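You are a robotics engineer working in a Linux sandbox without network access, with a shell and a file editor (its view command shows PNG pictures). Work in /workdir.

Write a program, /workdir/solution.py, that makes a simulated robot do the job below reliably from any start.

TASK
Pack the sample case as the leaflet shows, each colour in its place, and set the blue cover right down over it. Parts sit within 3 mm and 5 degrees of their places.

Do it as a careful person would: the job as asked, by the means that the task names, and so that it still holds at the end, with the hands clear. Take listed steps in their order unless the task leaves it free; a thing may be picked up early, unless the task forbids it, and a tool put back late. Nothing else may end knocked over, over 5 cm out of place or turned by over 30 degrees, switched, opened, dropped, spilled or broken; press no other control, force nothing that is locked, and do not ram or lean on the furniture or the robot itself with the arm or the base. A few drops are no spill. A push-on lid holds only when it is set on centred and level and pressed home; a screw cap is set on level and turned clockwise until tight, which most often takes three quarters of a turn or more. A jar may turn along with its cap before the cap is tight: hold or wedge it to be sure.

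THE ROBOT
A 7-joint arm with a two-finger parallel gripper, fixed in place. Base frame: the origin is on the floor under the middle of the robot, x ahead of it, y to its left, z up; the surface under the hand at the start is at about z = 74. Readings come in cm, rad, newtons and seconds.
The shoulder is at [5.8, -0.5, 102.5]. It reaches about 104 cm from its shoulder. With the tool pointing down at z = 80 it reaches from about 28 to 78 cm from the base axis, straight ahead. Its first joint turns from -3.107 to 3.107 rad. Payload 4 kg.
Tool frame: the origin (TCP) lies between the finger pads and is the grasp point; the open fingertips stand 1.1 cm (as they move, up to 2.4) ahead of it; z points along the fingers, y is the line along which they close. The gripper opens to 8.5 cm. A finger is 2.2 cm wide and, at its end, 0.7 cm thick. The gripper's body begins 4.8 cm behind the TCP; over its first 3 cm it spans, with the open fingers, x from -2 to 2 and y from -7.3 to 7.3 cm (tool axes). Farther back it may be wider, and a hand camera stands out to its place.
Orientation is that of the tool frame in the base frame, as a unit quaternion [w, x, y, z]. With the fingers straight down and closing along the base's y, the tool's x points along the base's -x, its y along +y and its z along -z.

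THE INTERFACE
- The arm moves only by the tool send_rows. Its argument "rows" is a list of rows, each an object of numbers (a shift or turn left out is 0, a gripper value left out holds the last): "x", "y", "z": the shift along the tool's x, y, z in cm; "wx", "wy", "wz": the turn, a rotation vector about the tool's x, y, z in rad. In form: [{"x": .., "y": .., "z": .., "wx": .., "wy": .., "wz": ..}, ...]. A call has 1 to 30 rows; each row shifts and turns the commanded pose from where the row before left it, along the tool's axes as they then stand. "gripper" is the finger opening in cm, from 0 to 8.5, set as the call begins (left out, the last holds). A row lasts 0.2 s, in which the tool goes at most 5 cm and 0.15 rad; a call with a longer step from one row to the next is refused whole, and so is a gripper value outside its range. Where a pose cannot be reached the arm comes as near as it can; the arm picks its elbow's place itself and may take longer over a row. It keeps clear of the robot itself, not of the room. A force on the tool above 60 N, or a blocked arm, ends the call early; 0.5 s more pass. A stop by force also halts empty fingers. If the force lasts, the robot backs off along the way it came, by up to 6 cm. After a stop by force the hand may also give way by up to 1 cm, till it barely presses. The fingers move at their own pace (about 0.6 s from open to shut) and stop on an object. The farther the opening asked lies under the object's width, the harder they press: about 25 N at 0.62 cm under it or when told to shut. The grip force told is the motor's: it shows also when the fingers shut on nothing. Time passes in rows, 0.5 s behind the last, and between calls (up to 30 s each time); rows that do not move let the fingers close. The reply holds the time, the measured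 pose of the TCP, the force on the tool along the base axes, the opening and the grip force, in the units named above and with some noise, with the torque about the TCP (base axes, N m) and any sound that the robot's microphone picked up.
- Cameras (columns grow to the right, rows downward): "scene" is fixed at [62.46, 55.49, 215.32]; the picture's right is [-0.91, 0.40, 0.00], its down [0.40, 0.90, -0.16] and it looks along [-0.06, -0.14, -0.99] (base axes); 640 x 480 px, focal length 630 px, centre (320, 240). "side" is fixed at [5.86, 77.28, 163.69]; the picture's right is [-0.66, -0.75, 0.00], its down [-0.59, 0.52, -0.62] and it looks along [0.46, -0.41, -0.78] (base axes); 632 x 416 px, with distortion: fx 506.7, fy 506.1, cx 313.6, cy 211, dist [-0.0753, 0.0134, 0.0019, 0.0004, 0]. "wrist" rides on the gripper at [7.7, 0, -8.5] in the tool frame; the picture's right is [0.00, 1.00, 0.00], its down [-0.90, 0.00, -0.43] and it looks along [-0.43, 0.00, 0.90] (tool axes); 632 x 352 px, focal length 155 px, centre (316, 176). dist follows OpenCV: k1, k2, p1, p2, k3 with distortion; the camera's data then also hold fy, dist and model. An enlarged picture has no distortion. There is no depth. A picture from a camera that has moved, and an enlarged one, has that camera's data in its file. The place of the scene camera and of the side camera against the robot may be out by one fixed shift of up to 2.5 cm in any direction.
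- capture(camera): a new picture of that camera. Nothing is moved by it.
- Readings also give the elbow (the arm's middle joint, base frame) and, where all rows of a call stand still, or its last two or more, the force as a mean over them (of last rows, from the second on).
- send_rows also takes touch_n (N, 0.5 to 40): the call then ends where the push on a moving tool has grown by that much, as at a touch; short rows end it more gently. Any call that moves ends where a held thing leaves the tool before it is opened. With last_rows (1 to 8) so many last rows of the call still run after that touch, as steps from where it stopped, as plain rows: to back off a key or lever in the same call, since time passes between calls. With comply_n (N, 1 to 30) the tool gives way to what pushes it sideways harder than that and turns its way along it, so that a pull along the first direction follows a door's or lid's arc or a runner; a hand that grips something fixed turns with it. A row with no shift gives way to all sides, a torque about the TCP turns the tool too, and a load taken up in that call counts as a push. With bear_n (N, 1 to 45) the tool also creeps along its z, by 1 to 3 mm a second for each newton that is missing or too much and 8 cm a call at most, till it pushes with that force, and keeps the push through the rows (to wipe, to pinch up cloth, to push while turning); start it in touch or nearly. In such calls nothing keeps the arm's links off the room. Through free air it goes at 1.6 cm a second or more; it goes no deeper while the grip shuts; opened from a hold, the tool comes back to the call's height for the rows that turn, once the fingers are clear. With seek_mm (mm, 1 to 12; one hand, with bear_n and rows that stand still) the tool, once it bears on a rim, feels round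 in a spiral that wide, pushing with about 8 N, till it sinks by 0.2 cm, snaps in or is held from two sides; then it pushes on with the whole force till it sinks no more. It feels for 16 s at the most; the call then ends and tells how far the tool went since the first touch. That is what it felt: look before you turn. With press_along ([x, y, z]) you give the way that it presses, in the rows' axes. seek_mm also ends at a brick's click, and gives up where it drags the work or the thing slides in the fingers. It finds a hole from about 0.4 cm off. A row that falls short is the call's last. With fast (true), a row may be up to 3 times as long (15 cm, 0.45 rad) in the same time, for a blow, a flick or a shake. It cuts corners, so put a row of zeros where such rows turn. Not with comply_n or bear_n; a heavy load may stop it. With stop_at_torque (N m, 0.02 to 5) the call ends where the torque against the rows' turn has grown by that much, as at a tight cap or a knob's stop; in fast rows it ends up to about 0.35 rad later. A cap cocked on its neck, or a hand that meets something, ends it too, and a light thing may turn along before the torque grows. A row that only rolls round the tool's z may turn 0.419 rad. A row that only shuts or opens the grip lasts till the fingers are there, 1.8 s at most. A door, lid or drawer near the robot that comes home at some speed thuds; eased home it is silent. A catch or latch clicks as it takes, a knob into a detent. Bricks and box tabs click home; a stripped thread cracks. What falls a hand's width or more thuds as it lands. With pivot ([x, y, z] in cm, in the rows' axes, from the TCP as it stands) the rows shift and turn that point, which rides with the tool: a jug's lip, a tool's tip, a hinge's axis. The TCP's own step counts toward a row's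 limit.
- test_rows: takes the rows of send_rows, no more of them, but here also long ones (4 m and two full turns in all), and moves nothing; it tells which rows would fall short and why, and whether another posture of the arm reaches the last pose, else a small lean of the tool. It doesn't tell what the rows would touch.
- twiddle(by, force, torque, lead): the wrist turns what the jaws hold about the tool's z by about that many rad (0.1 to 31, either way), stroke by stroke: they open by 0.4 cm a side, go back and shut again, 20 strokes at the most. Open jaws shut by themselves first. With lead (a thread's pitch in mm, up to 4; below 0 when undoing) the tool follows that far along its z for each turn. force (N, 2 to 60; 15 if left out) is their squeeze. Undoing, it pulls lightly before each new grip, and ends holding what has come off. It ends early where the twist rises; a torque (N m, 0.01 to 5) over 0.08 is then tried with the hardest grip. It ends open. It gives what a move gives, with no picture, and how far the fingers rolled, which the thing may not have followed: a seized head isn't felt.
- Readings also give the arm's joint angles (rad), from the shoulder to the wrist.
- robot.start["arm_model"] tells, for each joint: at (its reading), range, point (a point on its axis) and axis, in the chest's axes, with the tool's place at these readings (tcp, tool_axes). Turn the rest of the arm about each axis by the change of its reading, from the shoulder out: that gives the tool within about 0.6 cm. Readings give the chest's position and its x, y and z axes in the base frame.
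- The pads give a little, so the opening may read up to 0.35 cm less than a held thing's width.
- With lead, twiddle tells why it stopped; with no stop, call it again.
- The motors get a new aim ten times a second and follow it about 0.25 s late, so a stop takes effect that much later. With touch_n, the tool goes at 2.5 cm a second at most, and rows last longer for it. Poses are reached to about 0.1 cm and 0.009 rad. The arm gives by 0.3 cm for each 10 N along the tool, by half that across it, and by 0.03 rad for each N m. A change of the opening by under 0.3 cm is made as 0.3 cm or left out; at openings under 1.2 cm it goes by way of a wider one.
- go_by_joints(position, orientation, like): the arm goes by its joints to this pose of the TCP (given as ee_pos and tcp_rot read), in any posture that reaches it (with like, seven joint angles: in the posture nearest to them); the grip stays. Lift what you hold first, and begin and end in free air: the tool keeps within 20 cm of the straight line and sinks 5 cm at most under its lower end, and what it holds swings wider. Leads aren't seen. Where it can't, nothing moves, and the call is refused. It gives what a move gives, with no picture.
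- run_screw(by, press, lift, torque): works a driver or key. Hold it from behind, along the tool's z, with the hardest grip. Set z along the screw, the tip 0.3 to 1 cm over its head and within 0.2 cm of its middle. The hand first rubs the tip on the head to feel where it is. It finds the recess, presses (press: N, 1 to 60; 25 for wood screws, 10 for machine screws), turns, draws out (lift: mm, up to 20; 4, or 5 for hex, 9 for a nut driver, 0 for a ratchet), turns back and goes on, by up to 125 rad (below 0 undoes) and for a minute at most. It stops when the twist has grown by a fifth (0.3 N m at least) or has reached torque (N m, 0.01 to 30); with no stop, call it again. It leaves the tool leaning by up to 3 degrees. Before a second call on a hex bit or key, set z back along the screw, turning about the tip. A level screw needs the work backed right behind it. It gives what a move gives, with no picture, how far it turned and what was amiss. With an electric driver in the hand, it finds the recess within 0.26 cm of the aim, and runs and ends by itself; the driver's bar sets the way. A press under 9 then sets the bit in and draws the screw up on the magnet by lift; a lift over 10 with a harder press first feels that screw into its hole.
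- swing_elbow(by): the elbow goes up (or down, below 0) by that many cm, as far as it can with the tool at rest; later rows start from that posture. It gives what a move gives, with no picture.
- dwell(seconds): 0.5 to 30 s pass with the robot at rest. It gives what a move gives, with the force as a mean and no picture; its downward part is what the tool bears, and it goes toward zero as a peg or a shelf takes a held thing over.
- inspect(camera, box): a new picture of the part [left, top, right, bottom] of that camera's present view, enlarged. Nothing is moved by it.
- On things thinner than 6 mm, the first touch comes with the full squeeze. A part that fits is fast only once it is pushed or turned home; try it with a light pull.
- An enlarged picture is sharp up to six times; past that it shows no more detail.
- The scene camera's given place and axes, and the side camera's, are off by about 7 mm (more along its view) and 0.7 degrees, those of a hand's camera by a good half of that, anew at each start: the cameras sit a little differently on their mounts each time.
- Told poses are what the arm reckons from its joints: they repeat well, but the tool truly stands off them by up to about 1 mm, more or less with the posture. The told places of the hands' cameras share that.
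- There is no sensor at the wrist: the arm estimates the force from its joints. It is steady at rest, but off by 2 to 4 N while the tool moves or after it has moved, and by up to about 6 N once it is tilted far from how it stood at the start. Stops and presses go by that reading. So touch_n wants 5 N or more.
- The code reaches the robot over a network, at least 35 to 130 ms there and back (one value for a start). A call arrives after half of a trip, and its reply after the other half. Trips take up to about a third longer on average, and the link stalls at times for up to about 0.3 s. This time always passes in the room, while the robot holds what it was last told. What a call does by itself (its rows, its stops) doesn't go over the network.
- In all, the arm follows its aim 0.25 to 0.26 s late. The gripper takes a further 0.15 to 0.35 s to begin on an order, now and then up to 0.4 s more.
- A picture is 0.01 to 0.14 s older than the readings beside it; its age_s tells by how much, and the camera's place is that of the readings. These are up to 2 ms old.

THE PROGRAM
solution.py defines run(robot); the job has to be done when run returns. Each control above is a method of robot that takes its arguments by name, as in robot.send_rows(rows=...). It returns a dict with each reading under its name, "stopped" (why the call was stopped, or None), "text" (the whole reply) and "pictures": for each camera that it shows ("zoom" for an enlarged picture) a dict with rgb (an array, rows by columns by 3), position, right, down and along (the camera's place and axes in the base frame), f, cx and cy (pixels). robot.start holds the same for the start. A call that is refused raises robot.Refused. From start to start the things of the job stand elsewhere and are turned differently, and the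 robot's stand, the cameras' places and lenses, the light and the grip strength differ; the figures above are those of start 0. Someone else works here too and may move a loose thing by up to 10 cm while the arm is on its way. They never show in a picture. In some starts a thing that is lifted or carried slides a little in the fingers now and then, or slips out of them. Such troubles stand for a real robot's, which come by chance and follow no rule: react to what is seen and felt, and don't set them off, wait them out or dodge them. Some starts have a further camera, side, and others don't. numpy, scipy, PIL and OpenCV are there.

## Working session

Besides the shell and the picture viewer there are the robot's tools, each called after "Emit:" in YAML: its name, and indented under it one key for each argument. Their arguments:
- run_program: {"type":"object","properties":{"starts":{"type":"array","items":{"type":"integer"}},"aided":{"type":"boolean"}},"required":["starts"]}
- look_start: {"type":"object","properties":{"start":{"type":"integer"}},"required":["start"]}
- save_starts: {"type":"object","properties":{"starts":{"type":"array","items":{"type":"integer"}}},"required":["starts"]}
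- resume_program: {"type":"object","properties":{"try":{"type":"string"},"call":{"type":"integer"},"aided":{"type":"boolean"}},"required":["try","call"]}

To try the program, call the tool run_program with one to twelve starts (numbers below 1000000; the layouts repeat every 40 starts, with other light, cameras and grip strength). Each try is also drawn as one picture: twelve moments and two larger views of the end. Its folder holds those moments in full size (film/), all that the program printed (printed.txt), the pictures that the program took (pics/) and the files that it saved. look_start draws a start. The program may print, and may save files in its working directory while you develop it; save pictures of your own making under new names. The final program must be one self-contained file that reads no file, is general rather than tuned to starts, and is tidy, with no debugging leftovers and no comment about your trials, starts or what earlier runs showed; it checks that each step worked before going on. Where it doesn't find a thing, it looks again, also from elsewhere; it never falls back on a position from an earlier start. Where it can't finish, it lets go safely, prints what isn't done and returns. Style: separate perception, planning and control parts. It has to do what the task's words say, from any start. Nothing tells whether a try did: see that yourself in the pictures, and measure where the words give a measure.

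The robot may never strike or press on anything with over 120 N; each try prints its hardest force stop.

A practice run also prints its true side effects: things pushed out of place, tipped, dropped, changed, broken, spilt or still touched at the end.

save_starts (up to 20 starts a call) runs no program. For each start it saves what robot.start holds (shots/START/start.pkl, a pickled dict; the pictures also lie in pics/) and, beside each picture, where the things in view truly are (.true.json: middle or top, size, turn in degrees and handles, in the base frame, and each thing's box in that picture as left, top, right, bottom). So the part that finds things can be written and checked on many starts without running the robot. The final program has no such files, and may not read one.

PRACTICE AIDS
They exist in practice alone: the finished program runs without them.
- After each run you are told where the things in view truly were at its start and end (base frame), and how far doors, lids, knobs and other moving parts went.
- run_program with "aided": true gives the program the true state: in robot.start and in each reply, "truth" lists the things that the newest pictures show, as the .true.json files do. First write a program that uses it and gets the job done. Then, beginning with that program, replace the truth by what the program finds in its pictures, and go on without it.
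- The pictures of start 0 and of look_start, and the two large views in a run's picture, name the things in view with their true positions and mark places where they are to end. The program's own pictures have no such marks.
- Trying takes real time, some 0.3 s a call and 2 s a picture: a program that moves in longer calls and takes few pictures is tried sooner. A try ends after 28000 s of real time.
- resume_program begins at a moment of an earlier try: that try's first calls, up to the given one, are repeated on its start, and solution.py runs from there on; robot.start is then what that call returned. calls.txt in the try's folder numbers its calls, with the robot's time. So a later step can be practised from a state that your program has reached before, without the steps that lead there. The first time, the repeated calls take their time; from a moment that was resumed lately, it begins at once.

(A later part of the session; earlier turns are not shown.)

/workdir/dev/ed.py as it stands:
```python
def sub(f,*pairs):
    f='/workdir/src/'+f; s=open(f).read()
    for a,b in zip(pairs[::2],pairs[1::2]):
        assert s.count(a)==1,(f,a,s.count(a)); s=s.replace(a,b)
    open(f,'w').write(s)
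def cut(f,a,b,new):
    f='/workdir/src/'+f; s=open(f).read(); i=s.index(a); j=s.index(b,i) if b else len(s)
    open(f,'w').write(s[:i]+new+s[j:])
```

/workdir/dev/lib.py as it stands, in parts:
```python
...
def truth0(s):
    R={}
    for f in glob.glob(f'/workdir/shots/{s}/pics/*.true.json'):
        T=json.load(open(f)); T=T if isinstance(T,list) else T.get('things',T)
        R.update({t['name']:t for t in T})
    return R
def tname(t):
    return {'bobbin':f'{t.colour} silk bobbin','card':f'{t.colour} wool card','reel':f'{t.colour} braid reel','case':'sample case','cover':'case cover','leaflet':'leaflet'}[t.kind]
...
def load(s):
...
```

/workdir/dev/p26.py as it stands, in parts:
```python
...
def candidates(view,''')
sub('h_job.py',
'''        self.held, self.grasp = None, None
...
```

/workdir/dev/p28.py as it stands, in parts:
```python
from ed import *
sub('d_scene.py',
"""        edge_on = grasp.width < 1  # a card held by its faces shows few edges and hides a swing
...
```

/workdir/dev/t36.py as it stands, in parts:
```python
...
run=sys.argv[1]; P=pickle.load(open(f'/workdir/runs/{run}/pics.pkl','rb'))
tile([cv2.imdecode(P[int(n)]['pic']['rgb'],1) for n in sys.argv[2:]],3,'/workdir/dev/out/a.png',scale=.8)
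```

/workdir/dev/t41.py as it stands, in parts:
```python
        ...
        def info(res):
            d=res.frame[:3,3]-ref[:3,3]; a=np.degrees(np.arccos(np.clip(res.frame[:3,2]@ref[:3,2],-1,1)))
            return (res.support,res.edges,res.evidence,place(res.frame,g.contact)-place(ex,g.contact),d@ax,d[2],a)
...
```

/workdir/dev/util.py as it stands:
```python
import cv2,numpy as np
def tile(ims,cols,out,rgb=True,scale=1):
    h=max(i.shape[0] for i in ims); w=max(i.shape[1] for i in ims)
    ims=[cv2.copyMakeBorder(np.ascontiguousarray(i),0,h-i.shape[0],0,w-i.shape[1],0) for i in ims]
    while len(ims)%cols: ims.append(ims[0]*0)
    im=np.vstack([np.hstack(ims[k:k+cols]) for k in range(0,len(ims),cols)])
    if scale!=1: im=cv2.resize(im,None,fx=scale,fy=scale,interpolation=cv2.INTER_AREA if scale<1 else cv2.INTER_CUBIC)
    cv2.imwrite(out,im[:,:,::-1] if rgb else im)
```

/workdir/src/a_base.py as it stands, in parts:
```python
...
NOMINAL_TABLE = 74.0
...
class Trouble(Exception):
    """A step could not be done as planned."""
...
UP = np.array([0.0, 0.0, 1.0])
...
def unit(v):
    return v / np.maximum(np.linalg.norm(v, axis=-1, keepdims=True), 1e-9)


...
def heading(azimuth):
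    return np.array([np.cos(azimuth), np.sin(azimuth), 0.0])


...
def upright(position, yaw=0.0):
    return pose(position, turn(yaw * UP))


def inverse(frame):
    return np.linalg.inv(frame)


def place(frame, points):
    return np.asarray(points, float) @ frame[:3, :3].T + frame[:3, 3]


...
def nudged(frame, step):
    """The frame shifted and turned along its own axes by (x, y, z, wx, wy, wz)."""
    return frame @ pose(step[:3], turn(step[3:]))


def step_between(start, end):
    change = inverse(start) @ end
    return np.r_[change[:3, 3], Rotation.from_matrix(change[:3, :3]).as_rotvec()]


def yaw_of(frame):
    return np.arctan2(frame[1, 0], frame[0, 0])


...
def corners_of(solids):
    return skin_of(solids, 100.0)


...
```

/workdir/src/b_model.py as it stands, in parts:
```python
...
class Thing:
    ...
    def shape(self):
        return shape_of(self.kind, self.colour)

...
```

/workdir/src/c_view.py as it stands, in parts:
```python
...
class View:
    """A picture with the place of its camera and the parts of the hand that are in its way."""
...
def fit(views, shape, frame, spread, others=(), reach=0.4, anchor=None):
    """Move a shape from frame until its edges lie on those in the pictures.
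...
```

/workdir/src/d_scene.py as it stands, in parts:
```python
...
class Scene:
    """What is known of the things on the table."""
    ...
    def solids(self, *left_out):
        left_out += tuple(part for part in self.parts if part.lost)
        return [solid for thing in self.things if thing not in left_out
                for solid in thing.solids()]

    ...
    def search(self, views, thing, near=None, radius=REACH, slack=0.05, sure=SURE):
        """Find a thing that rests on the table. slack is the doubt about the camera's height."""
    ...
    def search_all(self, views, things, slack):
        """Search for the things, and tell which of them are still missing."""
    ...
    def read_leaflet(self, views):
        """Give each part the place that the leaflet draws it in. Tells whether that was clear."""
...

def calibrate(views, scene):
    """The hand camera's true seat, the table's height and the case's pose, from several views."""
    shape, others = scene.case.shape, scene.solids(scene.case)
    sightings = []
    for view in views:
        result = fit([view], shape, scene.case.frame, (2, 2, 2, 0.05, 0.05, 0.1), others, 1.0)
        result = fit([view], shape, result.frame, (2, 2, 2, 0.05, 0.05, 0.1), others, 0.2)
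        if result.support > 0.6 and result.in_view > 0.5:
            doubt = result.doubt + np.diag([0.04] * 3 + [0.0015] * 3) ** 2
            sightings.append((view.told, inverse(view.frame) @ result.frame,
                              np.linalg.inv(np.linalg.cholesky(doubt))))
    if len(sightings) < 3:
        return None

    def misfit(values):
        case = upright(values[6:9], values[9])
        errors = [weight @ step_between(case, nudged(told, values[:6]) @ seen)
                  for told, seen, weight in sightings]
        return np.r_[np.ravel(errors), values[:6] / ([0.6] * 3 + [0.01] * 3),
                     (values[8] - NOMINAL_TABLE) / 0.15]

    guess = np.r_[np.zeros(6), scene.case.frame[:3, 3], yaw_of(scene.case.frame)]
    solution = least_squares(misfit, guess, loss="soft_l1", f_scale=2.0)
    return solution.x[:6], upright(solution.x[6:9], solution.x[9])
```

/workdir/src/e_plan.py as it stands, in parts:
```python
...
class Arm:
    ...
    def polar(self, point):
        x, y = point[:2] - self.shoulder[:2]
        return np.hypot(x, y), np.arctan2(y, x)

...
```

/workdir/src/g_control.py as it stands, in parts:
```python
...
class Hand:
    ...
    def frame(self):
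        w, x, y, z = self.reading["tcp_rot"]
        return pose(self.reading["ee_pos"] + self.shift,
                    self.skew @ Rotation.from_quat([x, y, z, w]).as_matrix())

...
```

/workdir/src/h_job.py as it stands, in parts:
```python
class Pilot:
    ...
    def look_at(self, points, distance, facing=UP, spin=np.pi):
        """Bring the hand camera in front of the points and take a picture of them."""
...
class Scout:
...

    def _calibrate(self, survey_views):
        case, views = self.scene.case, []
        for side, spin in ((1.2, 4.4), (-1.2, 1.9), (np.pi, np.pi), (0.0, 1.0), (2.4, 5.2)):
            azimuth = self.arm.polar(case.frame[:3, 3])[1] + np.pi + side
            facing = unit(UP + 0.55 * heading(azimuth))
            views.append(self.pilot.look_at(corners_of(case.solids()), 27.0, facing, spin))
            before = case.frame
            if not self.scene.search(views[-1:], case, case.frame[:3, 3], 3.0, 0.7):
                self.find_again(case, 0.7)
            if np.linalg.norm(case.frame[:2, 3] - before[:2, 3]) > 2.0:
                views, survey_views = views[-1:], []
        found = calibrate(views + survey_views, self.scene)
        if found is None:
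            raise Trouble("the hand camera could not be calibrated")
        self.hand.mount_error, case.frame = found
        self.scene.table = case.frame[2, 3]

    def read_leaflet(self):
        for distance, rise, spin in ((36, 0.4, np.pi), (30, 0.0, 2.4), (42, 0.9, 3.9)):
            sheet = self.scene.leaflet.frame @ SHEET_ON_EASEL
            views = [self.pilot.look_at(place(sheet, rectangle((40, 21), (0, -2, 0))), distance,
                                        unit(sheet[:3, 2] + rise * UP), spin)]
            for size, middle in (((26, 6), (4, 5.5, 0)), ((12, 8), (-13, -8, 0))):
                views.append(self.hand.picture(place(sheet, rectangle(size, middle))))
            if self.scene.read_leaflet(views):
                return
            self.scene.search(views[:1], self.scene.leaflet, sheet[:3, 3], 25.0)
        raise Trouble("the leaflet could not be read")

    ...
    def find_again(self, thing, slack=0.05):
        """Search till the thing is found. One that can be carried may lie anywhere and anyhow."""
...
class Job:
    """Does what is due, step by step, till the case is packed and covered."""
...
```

```bash
cd /workdir && cat dev/rep.py; cat dev/lib.py; cat dev/mockall.sh; ls dev; ls shots | head -100 | tr '\n' ' '
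```

```text
# rebuild the program's state at a saved picture
from mock import *
def state(run,n):
    P=pickle.load(open(f'/workdir/runs/{run}/pics.pkl','rb')); p=P[n]; s=int(run.split('start')[1])%40
    def view(n):
        q=P[n]; pic=dict(q['pic']); pic['rgb']=cv2.imdecode(pic['rgb'],1); return View(pic,q['mount'],q['opening'])
    st=pickle.load(open(f'/workdir/shots/{s}/start.pkl','rb'))
    J=Job(type('R',(),dict(start=st,Refused=KeyError))); J.hand.J=J; sc=J.scene; sc.table=p['table']
    known={(k,c):(f,seat,packed) for k,c,f,seat,packed in p['things']}
    for t in sc.things:
        t.frame,t.seat,t.packed=known.get((t.kind,t.colour),(None,None,False)); t.lost=t.frame is None
    v=view(n); J.hand.aim=v.hand; J.hand.op=p['opening']; J.hand.rows=1
    sc.area=ConvexHull(np.vstack([f[:2,3]+d for k,c,f,*_ in P[13]['things'] if f is not None for d in ((3,3),(-3,-3),(3,-3),(-3,3))])).equations
    if p['held']: J.pilot.held=next(t for t in sc.things if str(t)==p['held'][0]); J.pilot.grasp=Grasp(**p['held'][1])
    return J,sc,view,P
def thing(sc,name): return next(t for t in sc.things if str(t)==name)
import sys,pickle,glob,json,time; sys.path.insert(0,'/workdir/dev')
from util import *
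import os
for _f in sorted(glob.glob('/workdir/src/*.py')): exec(compile(open(_f).read(),_f,'exec'))
np.set_printoptions(precision=3,suppress=True,linewidth=170)
def truth0(s):
    R={}
    for f in glob.glob(f'/workdir/shots/{s}/pics/*.true.json'):
        T=json.load(open(f)); T=T if isinstance(T,list) else T.get('things',T)
        R.update({t['name']:t for t in T})
    return R
def tname(t):
    return {'bobbin':f'{t.colour} silk bobbin','card':f'{t.colour} wool card','reel':f'{t.colour} braid reel','case':'sample case','cover':'case cover','leaflet':'leaflet'}[t.kind]
def img(v): return np.ascontiguousarray((v.colours*255).clip(0,255).astype('u1'))
def draw(im,v,shape,others=(),col=(0,255,0),k=1):
    p,n,c,seen=v.outline(shape,others)
    for u,ok in zip(v.project(p),seen):
        if abs(u).max()<3000: cv2.circle(im,tuple(int(x) for x in (u*k-.5)*16),12,col if ok else (255,0,255),-1,cv2.LINE_AA,4)
    return im
def tframe(t): return upright([*t['centre'][:2],t['foot_top_z'][0]],np.radians(t['yaw']))
def dimfit(items,build,p0,free,reach=.15,iters=6,pose_free=(0,1,5),verbose=True):
    """items: [(views,frame,others)], build(p)->Shape with stable row order. Fits named dims."""
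    p=dict(p0); F=[it[1] for it in items]
    def pts(v,sh):
        points,along,side,rounding,contrast=np.split(sh.edges,[3,6,9,10],axis=1)
        sight=points-v.eye; ac=np.cross(along,sight); span=np.linalg.norm(ac,axis=1,keepdims=True)
        ac=unit(ac)*np.sign((ac*side).sum(1,keepdims=True)); g=np.clip(rounding/span,0,.9)
        return points+rounding*(np.sqrt(1-g*g)*ac-g*unit(sight-(sight*along).sum(1)[:,None]*along))
    for it in range(iters):
        M=[]; sh=build(p); rc=reach*(1-.7*it/iters)
        for k,(V,_,oth) in enumerate(items):
            s=sh.moved(F[k])
            for v in V:
                P,N,C,seen=v.outline(s,[*oth,*v.screens]); seen&=v.frames(P)
                if seen.sum()<5: continue
                A=pts(v,s); idx=np.array([np.abs(A-q).sum(1).argmin() for q in P[seen]])
                off,ok=find_edges(v,P[seen],N[seen],C[seen],max(2,rc*v.pixels_per_cm(P[seen].mean(0))))
                M.append((k,v,idx[ok],(v.project(P[seen])+off[:,None]*N[seen])[ok],N[seen][ok]))
        n=len(pose_free)
        def fr(z,k): d=np.zeros(6); d[list(pose_free)]=z[len(free)+n*k:len(free)+n*k+n]; return nudged(F[k],d)
        def res(z):
            s=build({**p,**dict(zip(free,z))}); S=[s.moved(fr(z,k)) for k in range(len(F))]
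            return np.concatenate([((v.project(pts(v,S[k])[i])-q)*N).sum(1) for k,v,i,q,N in M]+[3*(z[:len(free)]-[p0[f] for f in free]),z[len(free):]])
        r=least_squares(res,np.r_[[p[f] for f in free],np.zeros(n*len(F))],loss='cauchy',f_scale=.6)
        p.update(zip(free,r.x)); F=[fr(r.x,k) for k in range(len(F))]
    if verbose: print({k:round(float(p[k]),3) for k in free},'med px',np.median(abs(r.fun)).round(2),len(r.fun))
    return p,F
def load(s):
    if s==2:
        L=pickle.load(open('/workdir/runs/007_start2/log.pkl','rb')); TR=truth0(2)
        V=[View(l[2]['pictures']['zoom'],opening=l[1]['width']) for l in L[:17]]; C=V[:7]
    else:
        LOG,TR=pickle.load(open(f'/workdir/runs/009_start{s}/log.pkl','rb'))
        V=C=[View(p,opening=8.5) for t,p in LOG if t in('calib','survey')]
    sc=Scene(); sc.case.frame=tframe(TR['sample case'])
    m,Cf=calibrate(C,sc)
    for v in V: v.correct(m)
    for th in sc.things:
        if tname(th) in TR if th.kind not in('rack','leaflet') else 0: th.frame=tframe(TR[tname(th)])
    sc.case.frame=Cf
    return V,sc,TR
ORDER={'bobbin':['blue','yellow','red','green','orange','purple'],'card':['brown','cream','teal','pink'],'reel':['green','red']}
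def true_scene(s):
    TR=truth0(s); sc=Scene()
    for th in sc.things:
        if th.kind!='rack' and tname(th) in TR: th.frame=tframe(TR[tname(th)])
        if th.kind in ORDER: th.seat=ORDER[th.kind].index(th.colour)
    sc.leaflet.frame=pickle.load(open('/workdir/dev/leaflets.pkl','rb'))[s]
    P=np.array([c.frame[:3,3] for c in sc.parts if c.kind=='card' and c.frame is not None]); d=P[-1]-P[0]
    sc.rack.frame=upright([*P.mean(0)[:2],74],np.arctan2(d[1],d[0]))
    return sc,Arm(pickle.load(open(f'/workdir/shots/{s}/start.pkl','rb')))
cd /workdir/dev; (OMP_NUM_THREADS=1 python3 ${1:-mock.py} $(seq 0 19) > out/m0.txt 2>&1 &  OMP_NUM_THREADS=1 python3 ${1:-mock.py} $(seq 20 39) > out/m1.txt 2>&1; wait); cat out/m0.txt out/m1.txt | cut -c1-200 | uniq | head -${2:-70}
build.sh
collect1.py
core0.py
drop.py
e1.py
e2.py
e3.py
e4.py
ed.py
exp1.py
final_024.py
final_025.py
geo0.py
geo1.py
geo2.py
geo3.py
geo4.py
hist.py
kin_test.py
leaf.py
leaflets.pkl
lib.py
mock.py
mockall.sh
mont.py
moves.py
out
ov.py
ovz.py
p1.py
p10.py
p11.py
p12.py
p13.py
p14.py
p15.py
p16.py
p17.py
p18.py
p19.py
p2.py
p20.py
p21.py
p22.py
p23.py
p24.py
p25.py
p26.py
p27.py
p28.py
p3.py
p4.py
p5.py
p6.py
p7.py
p8.py
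p9.py
rep.py
show_log.py
stat.py
stat2.py
sum.py
t1.py
t10.py
t11.py
t12.py
t13.py
t14.py
t15.py
t16.py
t17.py
t18.py
t19.py
t2.py
t20.py
t21.py
t22.py
t23.py
t24.py
t25.py
t26.py
t27.py
t28.py
t29.py
t3.py
t30.py
t31.py
t32.py
t33.py
t34.py
t35.py
t36.py
t37.py
t38.py
t39.py
t4.py
t40.py
t41.py
t42.py
t43.py
t44.py
t5.py
t6.py
t7.py
t8.py
t9.py
tile.py
tilts.py
tilts2.py
trace.py
util.py
x1.py
0 1 10 11 12 13 14 15 16 17 18 19 2 20 21 22 23 24 25 26 27 28 29 3 30 31 32 33 34 35 36 37 38 39 4 5 6 7 8 9 
```

```bash
cd /workdir && cat src/c_view.py; cat runs/026_start2391/pics/006_zoom.json; cat dev/mont.py
```

```text
# =============================================================================
# Perception: searching and fitting shapes in pictures
# =============================================================================

MOUNT = pose((7.686, 0.0, -8.5), turn((0, -0.44506, 0)) @ turn((0, 0, np.pi / 2)))


class View:
    """A picture with the place of its camera and the parts of the hand that are in its way."""

    def __init__(self, picture, mount_error=np.zeros(6), opening=None):
        left, _, right = np.linalg.svd([picture["right"], picture["down"], picture["along"]])
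        self.told = pose(picture["position"], (left @ right).T)
        self.focal = float(picture["f"])
        self.centre = np.array([picture["cx"], picture["cy"]], float)
        colours = cv2.GaussianBlur(np.asarray(picture["rgb"], np.float32) / 255, (0, 0), 0.8)
        self.tones, self.hsv = np.sqrt(colours), cv2.cvtColor(colours, cv2.COLOR_RGB2HSV)
        self.colours, self.size = colours, np.array(colours.shape[1::-1])
        self.hand = self.told @ inverse(MOUNT)
        shapes = [] if opening is None else finger_solids(opening) + body_solids(opening)[:6]
        self.screens = [shape.moved(self.hand) for shape in shapes]
        self._layers = {}
        self.correct(mount_error)

    def correct(self, mount_error):
        self.frame = nudged(self.told, mount_error)
        self.eye = self.frame[:3, 3]

    def project(self, points):
        local = (points - self.eye) @ self.frame[:3, :3]
        return self.centre + self.focal * local[..., :2] / np.maximum(local[..., 2:], 1e-2)

    def pixels_per_cm(self, point):
        return self.focal / max((point - self.eye) @ self.frame[:3, 2], 1.0)

    @staticmethod
    def sample(image, pixels):
        """The image's values at an array of pixel places with two leading axes; 0 outside."""
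        where = np.clip(pixels - 0.5, -1e4, 1e4).astype(np.float32)
        return np.concatenate([cv2.remap(image, where[first:first + 30000], None, cv2.INTER_LINEAR)
                               for first in range(0, len(where), 30000)])

    def colour_at(self, points):
        """The middling hue, saturation and value of the points."""
        colour = np.median(self.sample(self.colours, self.project(points)[None]), 1, keepdims=True)
        return cv2.cvtColor(colour, cv2.COLOR_RGB2HSV)[0, 0]

    def likeness(self, shade):
        if shade not in self._layers:
            self._layers[shade] = likeness(self.hsv, shade).astype(np.float32)
        return self._layers[shade]

    def slopes(self, blur):
        """The steps in tone along the columns and along the rows, at a blur in pixels."""
        blur = 2 ** (round(2 * np.log2(max(blur, 0.7))) / 2)
        if blur not in self._layers:
            soft = cv2.GaussianBlur(self.tones, (0, 0), blur) * np.float32(np.hypot(blur, 1) / 3.2)
            self._layers[blur] = [cv2.Sobel(soft, -1, 1, 0), cv2.Sobel(soft, -1, 0, 1)]
        return self._layers[blur]

    def frames(self, points, border=3):
        pixels = self.project(points)
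        return ((pixels > border) & (pixels < self.size - border)).all(-1)

    def unhidden(self, points, solids, margin=0.12):
        seen = np.ones(len(points), bool)
        for solid in solids:
            if solid.may_hide(self.eye, points):
                seen &= ~solid.hides(self.eye, points, margin)
        return seen

    def shown(self, swatch, shape, others):
        """The points of a swatch that tell something: in sight on the shape, or well beside it."""
        points, normals = swatch[:, :3], swatch[:, 3:]
        facing = (unit(self.eye - points) * normals).sum(1) > 0.3
        beyond = self.eye + 3 * (points - self.eye)
        telling = np.where(normals.any(1), facing & self.unhidden(points, shape.solids, -0.05),
                           self.unhidden(beyond, shape.solids, 0.2))
        return points[telling & self.unhidden(points, others)]

    def outline(self, shape, others=()):
        """The edges of a placed shape that face the camera: points, their normals in the
        picture, the changes of colour across them, and which of them nothing else hides."""
        points, along, side, rounding, contrast = np.split(shape.edges, [3, 6, 9, 10], axis=1)
        sight = points - self.eye
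        across = np.cross(along, sight)
        span = np.linalg.norm(across, axis=1, keepdims=True)
        across = unit(across) * np.sign((across * side).sum(1, keepdims=True))
        normals = unit((across @ self.frame[:3, :3])[:, :2])
        squarely = (across * side).sum(1)
        graze = np.clip(rounding / np.maximum(span, 1e-6), 0, 0.9)
        away = unit(sight - (sight * along).sum(1, keepdims=True) * along)
        points = points + rounding * (np.sqrt(1 - graze ** 2) * across - graze * away)
        keep = np.where(rounding[:, 0] > 0, squarely > 0.707, (squarely > 0.2) | ~contrast.any(1))
        keep &= span[:, 0] > 0.15 * np.linalg.norm(sight, axis=1)
        keep &= self.unhidden(points + np.minimum(0.45 * rounding, 0.15) * across,
                              shape.solids, -0.04)
        return points[keep], normals[keep], contrast[keep], self.unhidden(points[keep], others)


def strength(steps, contrast):
    """How much steps in tone look like an edge with the expected change of colour."""
    known = contrast.any(-1)
    return np.where(known, (steps * contrast).sum(-1), np.linalg.norm(steps, axis=-1))


def colour_match(view, shape, shifts, others=()):
    """For each shift of a placed shape, how well its swatches agree with the picture."""
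    sums = {1: [0.0, 0], -1: [0.0, 0]}
    for shade, sign, swatch in shape.swatches:
        points = view.shown(swatch, shape, others)
        if len(shifts) == 1:
            points = points[view.frames(points + shifts)]
        if len(points):
            values = view.sample(view.likeness(shade), view.project(shifts[:, None] + points))
            sums[sign][0] += values.mean(1)
            sums[sign][1] += 1
    good, bad = (total / max(count, 1) for total, count in sums.values())
    return good * (1 - 0.6 * bad) + np.zeros(len(shifts))


def edge_match(view, shape, shifts, blur, others=(), crossing=None):
    """For each shift of a placed shape, how much of its outline the picture shows.

    With crossing, only those edges count that run across that direction in the picture.
    """
    points, normals, contrast, seen = view.outline(shape, others)
    if crossing is not None:
        ways = unit(view.project(points + 0.1 * crossing) - view.project(points))
        seen &= view.frames(points) & (np.abs((ways * normals).sum(1)) > 0.7)
    pick = np.flatnonzero(seen)[::max(1, seen.sum() // 120)]
    if len(pick) < (8 if crossing is None else 5):
        return np.zeros(len(shifts))
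    pixels = view.project(shifts[:, None] + points[pick])
    columns, rows = (view.sample(slope, pixels) for slope in
                     view.slopes(blur * view.pixels_per_cm(points[pick].mean(0))))
    x, y = normals[pick].T[:, :, None].astype(np.float32)
    across = np.maximum(strength(x * columns + y * rows, contrast[pick].astype(np.float32)), 0)
    along = np.linalg.norm(y * columns - x * rows, axis=-1)
    return (np.maximum(across - 0.7 * along, 0) / (across + 0.12)).mean(1)


def hunt(view, shape, frames, shifts, step, others=(), count=1, apart=0.8):
    """The likeliest poses among all shifts of all frames, best first and well apart."""
    middle = shifts.mean(0)
    shifts = shifts - middle
    rated = []
    for frame in frames:
        frame = pose(middle) @ frame
        placed = shape.moved(frame)
        colour = colour_match(view, placed, shifts, others)
        keep = np.argsort(-colour)[:250]
        rated.append((frame, placed, keep, colour[keep]))
    bar = max(0.12, 0.6 * max(colour[0] for *_, colour in rated))
    found, each = [], 8 if len(frames) < 200 else 1
    for frame, placed, keep, colour in rated:
        keep, colour = keep[colour > bar], colour[colour > bar]
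        if len(keep):
            score = np.sqrt(colour) * edge_match(view, placed, shifts[keep], 0.7 * step, others)
            found += [(score[k], pose(shifts[keep[k]]) @ frame) for k in np.argsort(-score)[:each]]
    best = []
    for score, frame in sorted(found, key=lambda entry: -entry[0]):
        if len(best) < count and all(np.abs(frame - other).max() > apart for _, other in best):
            best.append((score, frame))
    return best


def slid(view, shape, frame, axes, leeway):
    """The likeliest pose of a shape that may have slid from frame along x and down z of axes."""
    steps = lattice(np.arange(-0.6, 0.61, 0.05), [0], np.arange(-0.25, 0.25, 0.05))
    shifts, options = steps @ axes.T, []
    bite = corners_of(shape.moved(frame).solids)[:, 2].max() - corners_of(view.screens)[:, 2].min()
    for drop in np.arange(-0.5, np.clip(bite, 0.1, 2.6), 0.5):
        lower = pose(drop * axes[:, 2]) @ frame
        placed = shape.moved(lower)
        slides = (steps + drop * UP)[:, ::2] * (1, 1 if drop >= 0 else 3)
        rarity = np.log1p((slides / leeway) ** 2) @ (0.1, 0.03)
        scores = (edge_match(view, placed, shifts, 0.07, view.screens, UP)
                  * np.sqrt(colour_match(view, placed, shifts, view.screens)) - rarity)
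        options.append((scores.max(), pose(shifts[scores.argmax()]) @ lower))
    return max(options, key=lambda option: option[0])[1]


def find_edges(view, points, normals, contrast, reach):
    """How far along its normal each point's edge lies in the picture, and if one was found."""
    ticks = np.arange(-np.ceil(reach) - 1.5, np.ceil(reach) + 1.6, 0.5)
    across = view.project(points)[:, None] + ticks[:, None] * normals[:, None]
    sideways = normals[:, None, ::-1] * (1, -1)
    profile = sum(view.sample(view.tones, across + k * sideways) for k in (-2, -0.7, 0.7, 2)) / 4
    steps = strength(profile[:, 4:] - profile[:, :-4], contrast[:, None])
    before, peak, after, ticks = steps[:, :-2], steps[:, 1:-1], steps[:, 2:], ticks[3:-3]
    merit = np.where((peak >= before) & (peak > after) & (peak > 0.02),
                     peak / (np.abs(peak) + 0.1) * np.exp(-0.7 * (ticks / reach) ** 2), 0)
    best = np.arange(len(points)), merit.argmax(1)
    bend = np.minimum(before[best] - 2 * peak[best] + after[best], -1e-6)
    fine = np.clip(0.25 * (before[best] - after[best]) / bend, -0.3, 0.3)
    return ticks[best[1]] + fine, merit[best] > 0


@dataclass
class Fit:
    frame: np.ndarray
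    support: float      # share of the edges in view that were found where they belong
    in_view: float      # share of the edges that are in view
    colour: float       # agreement of the colours
    edges: int = 0      # how many points of the edges are in view
    doubt: np.ndarray = None    # covariance of the pose, along the anchor's axes

    @property
    def merit(self):
        return self.support * np.sqrt(self.colour) * min(1.0, 0.4 + self.in_view)

    @property
    def found(self):
        return self.support * self.edges

    @property
    def evidence(self):
        """The edge points that were found, less half of those that were missed."""
        return self.found - 0.5 * (self.edges - self.found)


def fit(views, shape, frame, spread, others=(), reach=0.4, anchor=None):
    """Move a shape from frame until its edges lie on those in the pictures.

    spread tells how far it may move along and about the axes of anchor (its own if None).
    """
    anchor = frame if anchor is None else anchor
    spread, home, moves = np.array(spread, float), inverse(anchor) @ frame, np.zeros(6)
    for part in (1.0, 0.7, 0.45, 0.3, 0.2, 0.2):
        current = nudged(anchor, moves * spread)
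        placed = shape.moved(current @ home)
        blocks, edge_count, seen_count = [], 0, 0
        for view in views:
            points, normals, contrast, seen = view.outline(placed, [*others, *view.screens])
            seen &= view.frames(points)
            edge_count, seen_count = edge_count + len(points), seen_count + seen.sum()
            if seen.sum() < 6:
                continue
            points, normals, contrast = points[seen], normals[seen], contrast[seen]
            scale = view.pixels_per_cm(points.mean(0))
            pixels = max(2.0, part * reach * scale)
            offsets, found = find_edges(view, points, normals, contrast, pixels)
            local, here = place(inverse(current), points), view.project(points)
            rates = [((view.project(place(nudged(current, 1e-3 * step), local)) - here)
                      * normals).sum(1) * 1e3 for step in np.diag(spread)]
            noise = np.full(len(points), max(0.5, 0.25 * pixels))
            limit = np.full(len(points), max(1.3, 0.06 * scale))
            blocks.append(np.column_stack([*rates, offsets, noise, limit])[found])
        if not blocks or sum(map(len, blocks)) < 6:
            return Fit(frame, 0.0, 0.0, 0.0)
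        table = np.vstack(blocks)
        rates, (offsets, noise, limit), step = table[:, :6], table[:, 6:].T, np.zeros(6)
        for _ in range(6):
            weights = 0.25 / (noise ** 2 + (offsets - rates @ step) ** 2)
            doubt = np.linalg.inv(rates.T * weights @ rates + np.eye(6))
            step = doubt @ (rates.T * weights @ offsets - moves)
        moves += step
    frame = nudged(anchor, moves * spread) @ home
    placed = shape.moved(frame)
    colour = max(colour_match(view, placed, np.zeros((1, 3)), [*others, *view.screens])[0]
                 for view in views)
    return Fit(frame, (np.abs(offsets - rates @ step) < limit).sum() / seen_count,
               seen_count / edge_count, colour, seen_count, doubt * np.outer(spread, spread))


{"position": [20.73, 45.36, 116.4], "right": [0.9525, -0.3044, 0.0021], "down": [-0.2758, -0.8599, 0.4296], "along": [-0.129, -0.4098, -0.903], "f": 310.8, "cx": 316.0, "cy": 310.0, "age_s": 0.105}import pickle, numpy as np, cv2, sys
def load(i): return pickle.load(open(f'/workdir/shots/{i}/start.pkl','rb'))
cam=sys.argv[1]; ids=list(map(int,sys.argv[3:]))
ims=[]
for i in ids:
    d=load(i)
    if cam not in d['pictures']: continue
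    im=d['pictures'][cam]['rgb'][:,:,::-1].copy()
    cv2.putText(im,str(i),(5,25),0,0.9,(0,0,255),2)
    ims.append(im)
h=max(i.shape[0] for i in ims); w=max(i.shape[1] for i in ims)
ims=[cv2.copyMakeBorder(i,0,h-i.shape[0],0,w-i.shape[1],0) for i in ims]
while len(ims)%3: ims.append(ims[0]*0)
cv2.imwrite(sys.argv[2],np.vstack([np.hstack(ims[k:k+3]) for k in range(0,len(ims),3)]))
```

```bash
cd /workdir && python3 - <<'EOF'
import glob,cv2,numpy as np
F=sorted(glob.glob('runs/026_start2391/pics/*_zoom.png'))
print(len(F))
T=[]
for f in F[:30]:
    im=cv2.imread(f); s=min(320/im.shape[1],190/im.shape[0]); im=cv2.resize(im,None,fx=s,fy=s,interpolation=cv2.INTER_AREA)
    t=np.zeros((190,320,3),'u1'); t[:im.shape[0],:im.shape[1]]=im[:190,:320]; cv2.putText(t,f[-12:-9],(2,14),0,.5,(0,255,255),1); T.append(t)
cv2.imwrite('dev/out/a.png',np.vstack([np.hstack(T[i:i+5]) for i in range(0,30,5)]))
EOF
```

```text
64
```

View /workdir/dev/out/a.png

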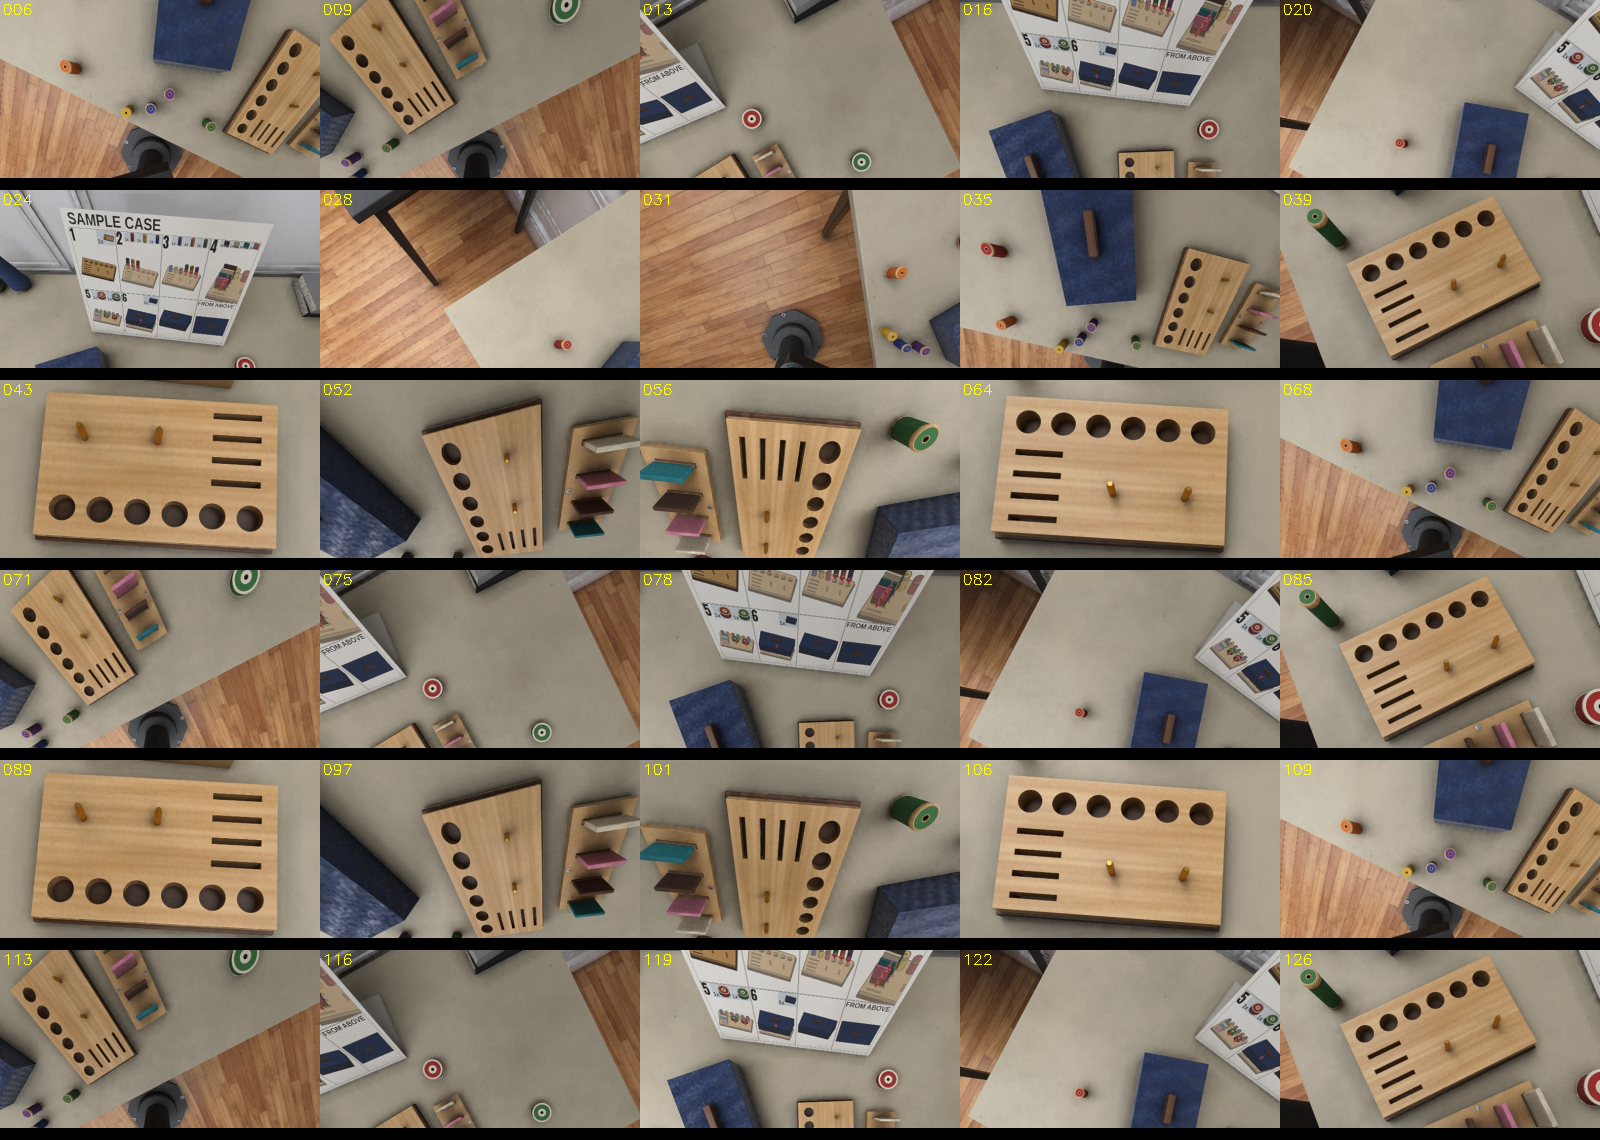

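```bash
cd /workdir/dev && cat > t45.py <<'EOF'
from lib import *
def pic(run,n):
    j=json.load(open(f'/workdir/runs/{run}/pics/{n:03d}_zoom.json')); j['rgb']=cv2.imread(f'/workdir/runs/{run}/pics/{n:03d}_zoom.png')[:,:,::-1].copy(); return j
def VV(run,n,op=8.5): return View(pic(run,n),opening=op)
if __name__=='__main__':
    R='026_start2391'; sc=Scene(); views=[VV(R,n) for n in (6,9,13,16,20)]
    miss=sc.search_all(views,[sc.leaflet,sc.case,sc.cover,sc.rack],0.7); print([str(m) for m in miss])
    for n in (24,28,31,35):
        views.append(VV(R,n)); miss=sc.search_all(views[-1:],miss,0.7); print(n,[str(m) for m in miss])
    for t in (sc.leaflet,sc.case,sc.cover,sc.rack): print(t,None if t.frame is None else (t.frame[:3,3],np.degrees(yaw_of(t.frame))))
    ims=[]
    C=[VV(R,n) for n in (39,43,52,56,64)]
    for v in C:
        r=sc.search([v],sc.case,sc.case.frame[:3,3],3.0,0.7); print(r and (r.frame[:3,3],np.degrees(yaw_of(r.frame)),r.support,r.in_view,r.merit))
    shape,others=sc.case.shape,sc.solids(sc.case)
    for v in C+views:
        r=fit([v],shape,sc.case.frame,(2,2,2,.05,.05,.1),others,1.0); r=fit([v],shape,r.frame,(2,2,2,.05,.05,.1),others,.2)
        print(r.frame[:3,3],f'{r.support:.2f} {r.in_view:.2f}')
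EOF
python3 t45.py
```

```text
['rack']
24 ['rack']
28 ['rack']
31 ['rack']
35 []
leaflet (array([60.85 , 58.489, 72.726]), np.float64(-50.35292601300669))
case (array([48.009, 32.044, 72.907]), np.float64(48.088851445912965))
cover (array([33.614, 57.954, 72.709]), np.float64(64.7474579245127))
rack (array([59.81 , 21.751, 72.733]), np.float64(45.41531503222945))
(array([48.417, 32.55 , 72.73 ]), np.float64(47.993751877833084), np.float64(0.9585798816568047), np.float64(1.0), np.float64(0.9026629867069919))
(array([48.287, 33.195, 72.81 ]), np.float64(48.12178265328036), np.float64(0.9757575757575757), np.float64(1.0), np.float64(0.904132860064094))
(array([47.399, 32.231, 73.438]), np.float64(47.71912306282806), np.float64(0.9365558912386707), np.float64(0.9910179640718563), np.float64(0.8784736598577851))
(array([49.224, 33.677, 73.482]), np.float64(47.88288229233082), np.float64(0.946031746031746), np.float64(0.9459459459459459), np.float64(0.8920458194476162))
(array([48.733, 32.572, 72.706]), np.float64(47.9591791096726), np.float64(0.9674556213017751), np.float64(1.0), np.float64(0.902745639539152))
[48.421 32.548 72.733] 0.96 1.00
[48.284 33.197 72.811] 0.98 1.00
[47.908 32.789 73.461] 0.55 1.00
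[48.94  33.35  73.501] 0.56 0.96
[48.735 32.57  72.707] 0.97 1.00
[48.017 32.039 72.894] 1.00 0.94
[48.114 32.204 72.491] 0.35 0.96
[48.505 32.079 72.433] 0.91 0.13
[47.938 32.464 73.25 ] 1.00 0.26
[48.733 32.572 72.706] 0.00 0.00
[48.733 32.572 72.706] 0.00 0.00
[48.733 32.572 72.706] 0.00 0.00
[48.733 32.572 72.706] 0.00 0.00
[47.836 32.097 72.961] 0.94 1.00
```

```bash
cd /workdir/dev && cat > p29.py <<'EOF'
from ed import *
cut('d_scene.py','def calibrate(views, scene):',None,'''def measure_case(view, scene):
    """The camera's told frame, the case's frame as seen from it, and the weight of that."""
    shape, others, frame = scene.case.shape, scene.solids(scene.case), scene.case.frame
    for reach in (1.0, 1.0, 0.2):
        result = fit([view], shape, frame, (2, 2, 2, 0.05, 0.05, 0.1), others, reach)
        frame = result.frame
    if result.support < 0.75 or result.in_view < 0.5:
        return None
    doubt = result.doubt + np.diag([0.04] * 3 + [0.0015] * 3) ** 2
    return view.told, inverse(view.frame) @ frame, np.linalg.inv(np.linalg.cholesky(doubt))


def calibrate(sightings, rough):
    """The hand camera's true seat and the case's frame, from the latest sightings that agree."""

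    def errors(values, used):
        case = upright(values[6:9], values[9])
        return np.array([step_between(case, nudged(told, values[:6]) @ seen)
                         for told, seen, _ in used])

    def misfit(values, used):
        weighted = [weight @ error for (*_, weight), error in zip(used, errors(values, used))]
        return np.r_[np.ravel(weighted), values[:6] / ([0.6] * 3 + [0.01] * 3),
                     (values[8] - NOMINAL_TABLE) / 0.15]

    guess = np.r_[np.zeros(6), rough[:3, 3], yaw_of(rough)]
    for first in range(len(sightings) - 3):
        used = sightings[first:]
        values = least_squares(misfit, guess, loss="soft_l1", f_scale=2.0, args=(used,)).x
        if np.abs(errors(values, used)[:, :2]).max() < 0.4:
            return values[:6], upright(values[6:9], values[9])
    return None


''')
cut('h_job.py','    def _calibrate(self, survey_views):','    def read_leaflet(self):','''    def _calibrate(self, survey_views):
        scene, case = self.scene, self.scene.case
        sightings = [measure_case(view, scene) for view in survey_views]
        for side, spin in ((1.2, 4.4), (-1.2, 1.9), (np.pi, np.pi), (0.0, 1.0), (2.4, 5.2)):
            azimuth = self.arm.polar(case.frame[:3, 3])[1] + np.pi + side
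            facing = unit(UP + 0.55 * heading(azimuth))
            view = self.pilot.look_at(corners_of(case.solids()), 27.0, facing, spin)
            if not scene.search([view], case, case.frame[:3, 3], 6.0, 0.7):
                self.find_again(case, 0.7)
            sightings.append(measure_case(view, scene))
        found = calibrate([sighting for sighting in sightings if sighting], case.frame)
        if found is None:
            raise Trouble("the hand camera could not be calibrated")
        self.hand.mount_error, case.frame = found
        scene.table = case.frame[2, 3]

''')
EOF
cp -r ../src out/src_025; python3 p29.py; tail -c 200 ../src/d_scene.py | cat -A | tail -5; tail -c 100 out/src_025/d_scene.py | cat -A | tail -4; ls ../runs | tail -40 | tr '\n' ' '; grep -n "calibrate" mock.py trace.py drop.py
```

```text
        if np.abs(errors(values, used)[:, :2]).max() < 0.4:$
            return values[:6], upright(values[6:9], values[9])$
    return None$
$
$
, loss="soft_l1", f_scale=2.0)$
    return solution.x[:6], upright(solution.x[6:9], solution.x[9])$
$
$
022_start718 022_start77 022_start95 023_start259 023_start510 023_start761 023_start767 023_start802 023_start808 023_start843 023_start849 023_start884 023_start890 023_start925 023_start966 024_start1011 024_start1052 024_start1093 024_start1134 024_start1216 024_start1257 024_start1298 024_start1340 024_start1381 024_start1422 024_start1465 024_start1506 025_start1422 026_start2000 026_start2055 026_start2099 026_start2143 026_start2184 026_start2227 026_start2268 026_start2309 026_start2350 026_start2391 026_start2432 026_start2473 mock.py:54:        lib.calibrate=lambda *a:(np.zeros(6),sc.case.frame)
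mock.py:55:        J.scout._calibrate([]); J.scout.read_leaflet(); J.work()
trace.py:50:_cal=calibrate
trace.py:51:def calibrate(*a): r=_cal(*a); _log('calibrate',r and (r[0],r[1][:3,3],r[2:])); return r
```

```bash
cd /workdir/dev && sed -i '$ d' ../src/d_scene.py && head -3 ../src/e_plan.py && cat > t46.py <<'EOF'
# replay the survey on recorded pictures, with the camera's told place disturbed
from lib import *
import lib,types
def pics(run):
    out=[]
    for f in sorted(glob.glob(f'/workdir/runs/{run}/pics/*_zoom.json'))[:24]:
        j=json.load(open(f)); j['rgb']=cv2.imread(f[:-4]+'png')[:,:,::-1].copy(); out.append(j)
    wide=lambda p:p['rgb'].shape==out[0]['rgb'].shape and abs(p['f']-out[0]['f'])<.5 and abs(p['cy']-out[0]['cy'])<.5
    k=next(i for i,p in enumerate(out) if not wide(p)); m=k+5
    while m<len(out) and wide(out[m]): m+=1
    return out[:k]+out[k+5:m],out[k:k+5]
def disturbed(p,d):
    v=View(p); t=v.told@inverse(nudged(np.eye(4),d)); return {**p,'position':t[:3,3],'right':t[:3,0],'down':t[:3,1],'along':t[:3,2]}
_ls=lib.least_squares
def survey(run,d=None):
    S,C=pics(run); s=int(run.split('start')[1])%40
    st=pickle.load(open(f'/workdir/shots/{s}/start.pkl','rb'))
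    J=Job(type('R',(),dict(start=st,Refused=KeyError))); n=[0,0]
    mk=lambda p:View(p if d is None else disturbed(p,d),J.hand.mount_error,8.5)
    def vf(*a): n[0]+=1; return mk(S[min(n[0],len(S))-1])
    def la(*a):
        n[1]+=1
        if n[1]>5: raise Trouble('more looks')
        return mk(C[n[1]-1])
    J.scout._view_from=vf; J.pilot.look_at=la; info=[]
    def ls(f,g,**k):
        r=_ls(f,g,**k)
        if 'args' in k:
            u=k['args'][0]; c=upright(r.x[6:9],r.x[9])
            info.append((len(u),round(float(max(np.abs(step_between(c,nudged(t,r.x[:6])@se)[:2]).max() for t,se,_ in u)),2)))
        return r
    lib.least_squares=ls
    try: J.scout.survey(); err=''
    except Trouble as e: err='TROUBLE '+str(e)
    TR=truth0(s); bad=[]
    for t in J.scene.things:
        if t.frame is None: bad.append(f'{t} missing')
        elif t.kind not in('rack','leaflet') and tname(t) in TR:
            e=np.linalg.norm(place(t.frame,t.middle)[:2]-TR[tname(t)]['centre'][:2])
            if e>.45: bad.append(f'{t} {e:.1f}')
    print(run,J.hand.mount_error[:3].round(2),np.degrees(J.hand.mount_error[3:]).round(1),f'table {J.scene.table:.2f}',info,f'views {n[0]}/{len(S)}',err,bad,flush=True)
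    return J.hand.mount_error
if __name__=='__main__':
    mode=sys.argv[1]
    for run in sys.argv[2:]:
        f=f'out/mount_{run}.npy'
        if mode=='0': np.save(f,survey(run))
        else:
            rng=np.random.default_rng([int(run.split('start')[1]),int(mode)])
            want=np.r_[rng.normal(size=2)*.6,rng.choice([-1,1])*rng.uniform(1.2,2.2),np.radians(rng.normal(size=3)*.6)]
            survey(run,want-np.load(f))
EOF
R=($(ls ../runs | grep -E '^02[346]_')); (OMP_NUM_THREADS=1 python3 t46.py 0 ${R[@]:0:18} > out/s0.txt 2>&1 & OMP_NUM_THREADS=1 python3 t46.py 0 ${R[@]:18} > out/s1.txt 2>&1; wait); cat out/s0.txt out/s1.txt
```

```text
# =============================================================================
# Planning: reach, routes and places to look from
# =============================================================================
Traceback (most recent call last):
  File "/workdir/dev/t46.py", line 47, in <module>
    if mode=='0': np.save(f,survey(run))
                            ~~~~~~^^^^^
  File "/workdir/dev/t46.py", line 39, in survey
    e=np.linalg.norm(place(t.frame,t.middle)[:2]-TR[tname(t)]['centre'][:2])
                                   ^^^^^^^^
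  File "/workdir/src/b_model.py", line 244, in middle
    return SIZES[self.kind][2] / 2 * UP
           ~~~~~^^^^^^^^^^^
KeyError: 'case'
Traceback (most recent call last):
  File "/workdir/dev/t46.py", line 47, in <module>
    if mode=='0': np.save(f,survey(run))
                            ~~~~~~^^^^^
  File "/workdir/dev/t46.py", line 39, in survey
    e=np.linalg.norm(place(t.frame,t.middle)[:2]-TR[tname(t)]['centre'][:2])
                                   ^^^^^^^^
  File "/workdir/src/b_model.py", line 244, in middle
    return SIZES[self.kind][2] / 2 * UP
           ~~~~~^^^^^^^^^^^
KeyError: 'case'
```

```bash
cd /workdir/dev && sed -i 's/place(t.frame,t.middle)\[:2\]-TR/t.frame[:2,3]-TR/' t46.py && R=($(ls ../runs | grep -E '^02[346]_')); (OMP_NUM_THREADS=1 python3 t46.py 0 ${R[@]:0:18} > out/s0.txt 2>&1 & OMP_NUM_THREADS=1 python3 t46.py 0 ${R[@]:18} > out/s1.txt 2>&1; wait); cat out/s0.txt out/s1.txt
```

```text
023_start259 [ 0.15  0.1  -0.15] [ 0.2  0.3 -0.5] table 74.03 [(7, 0.03)] views 5/5  []
023_start510 [ 0.25 -0.1  -0.33] [ 0.3 -0.1  0.3] table 74.04 [(7, 0.37)] views 5/5  []
023_start761 [ 0.03 -0.49  0.05] [ 0.2 -0.1 -0.3] table 74.02 [(7, 0.12)] views 5/5  []
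023_start767 [-0.25  0.25  0.43] [-0.  -0.   0.2] table 74.04 [(7, 0.08)] views 5/5  []
023_start802 [-0.11  0.09  0.25] [-0.  -0.1  0.1] table 74.02 [(8, 0.13)] views 5/5  []
023_start808 [ 0.25 -0.03 -0.44] [-0.2 -0.3 -0.3] table 73.92 [(8, 0.11)] views 5/5  []
023_start843 [ 0.13 -0.12  0.15] [ 0.2  0.  -0. ] table 74.04 [(7, 0.1)] views 5/5  []
023_start849 [ 0.18 -0.2  -0.5 ] [ 0.1 -0.6  0.3] table 73.99 [(8, 0.19)] views 5/5  []
023_start884 [-0.14  0.25  0.23] [-0.1  0.2  0.1] table 74.12 [(7, 0.11)] views 5/5  []
023_start890 [ 0.19 -0.    0.24] [ 0.2 -0.1  0.1] table 74.03 [(7, 0.13)] views 5/5  []
023_start925 [-0.35 -0.16  0.25] [ 0.4 -0.2 -0.1] table 74.00 [(7, 0.08)] views 5/5  []
023_start966 [ 0.21  0.18 -0.12] [ 0.   0.6 -0.9] table 74.02 [(4, 0.03)] views 5/5  ['teal card 14.1', 'brown card 0.6', 'pink card 0.6', 'cream card 12.9', 'green reel 0.5']
024_start1011 [-0.03 -0.41 -0.33] [ 0.3 -0.3 -0.2] table 74.03 [(8, 0.16)] views 5/5  []
024_start1052 [-0.16  0.06 -0.27] [-0.2 -0.3  0.2] table 74.02 [(7, 0.12)] views 7/7  []
024_start1093 [-0.02 -0.13 -0.62] [-0.1 -0.1  0. ] table 74.01 [(8, 0.22)] views 5/5  []
024_start1134 [-0.11  0.   -0.57] [-0.1  0.1  0.4] table 74.03 [(7, 0.12)] views 5/5  []
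024_start1216 [ 0.1   0.38 -1.35] [ 0.  -0.1 -0.3] table 74.08 [(7, 0.09)] views 5/5  []
024_start1257 [ 0.04 -0.03 -0.43] [-0.   0.2 -0.2] table 74.04 [(7, 0.18)] views 5/5  []
024_start1298 [ 0.14 -0.17 -0.19] [-0.3 -0.1  0.2] table 74.04 [(7, 0.05)] views 5/5  []
024_start1340 [ 0.28 -0.26 -0.36] [-0.3  0.2 -0. ] table 74.05 [(7, 0.11)] views 5/5  []
024_start1381 [ 0.51  0.34 -0.06] [ 0.  -0.1  0.1] table 73.98 [(7, 0.33)] views 5/5  []
024_start1422 [ 0.02  0.28 -0.6 ] [0.  0.  0.3] table 74.03 [(7, 0.05)] views 5/5  []
024_start1465 [ 0.34 -0.13  0.22] [-0.1 -0.1 -0.2] table 73.96 [(7, 0.14)] views 9/9  []
024_start1506 [0.   0.09 0.12] [0.2 0.  0.4] table 73.98 [(8, 0.41), (7, 0.4)] views 5/5  []
026_start2000 [ 0.1  -0.36  0.29] [0.  0.2 0.3] table 73.98 [(7, 0.1)] views 5/5  []
026_start2055 [ 0.17 -0.05  0.06] [-0.2 -0.2 -0.1] table 73.94 [(7, 0.08)] views 5/5  []
026_start2099 [0.4  0.81 0.51] [ 0.3 -0.5  0.2] table 74.06 [(7, 0.04)] views 5/5  []
026_start2143 [-0.2   0.1   0.39] [-0.2 -0.1  0. ] table 74.03 [(7, 0.25)] views 5/5  []
026_start2184 [ 0.49  0.11 -0.67] [ 0.1 -0.3  0. ] table 74.02 [(7, 0.06)] views 5/5  []
026_start2227 [-0.2  -0.12  0.07] [-0.4 -0.1  0.2] table 74.00 [(8, 0.28)] views 5/5  []
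026_start2268 [-0.11 -0.59 -0.22] [-0.  -0.2  0. ] table 74.05 [(5, 0.05)] views 5/5  []
026_start2309 [-0.41 -0.15  0.37] [-0.2 -0.4 -0.2] table 74.01 [(7, 0.05)] views 5/5  []
026_start2350 [-0.18  0.06 -0.46] [-0.1  0.   0.3] table 74.00 [(7, 0.48), (6, 0.48), (5, 0.02)] views 5/5  []
026_start2391 [-0.01 -0.18 -1.13] [0.5 0.2 0.4] table 73.99 [(8, 0.07)] views 9/14  []
026_start2432 [0.09 0.18 0.1 ] [-0.1  0.4 -0.2] table 73.97 [(7, 0.17)] views 5/5  []
026_start2473 [-0.06 -0.13 -0.13] [-0.2  0.1 -0.2] table 74.03 [(7, 0.08)] views 8/8  []
```

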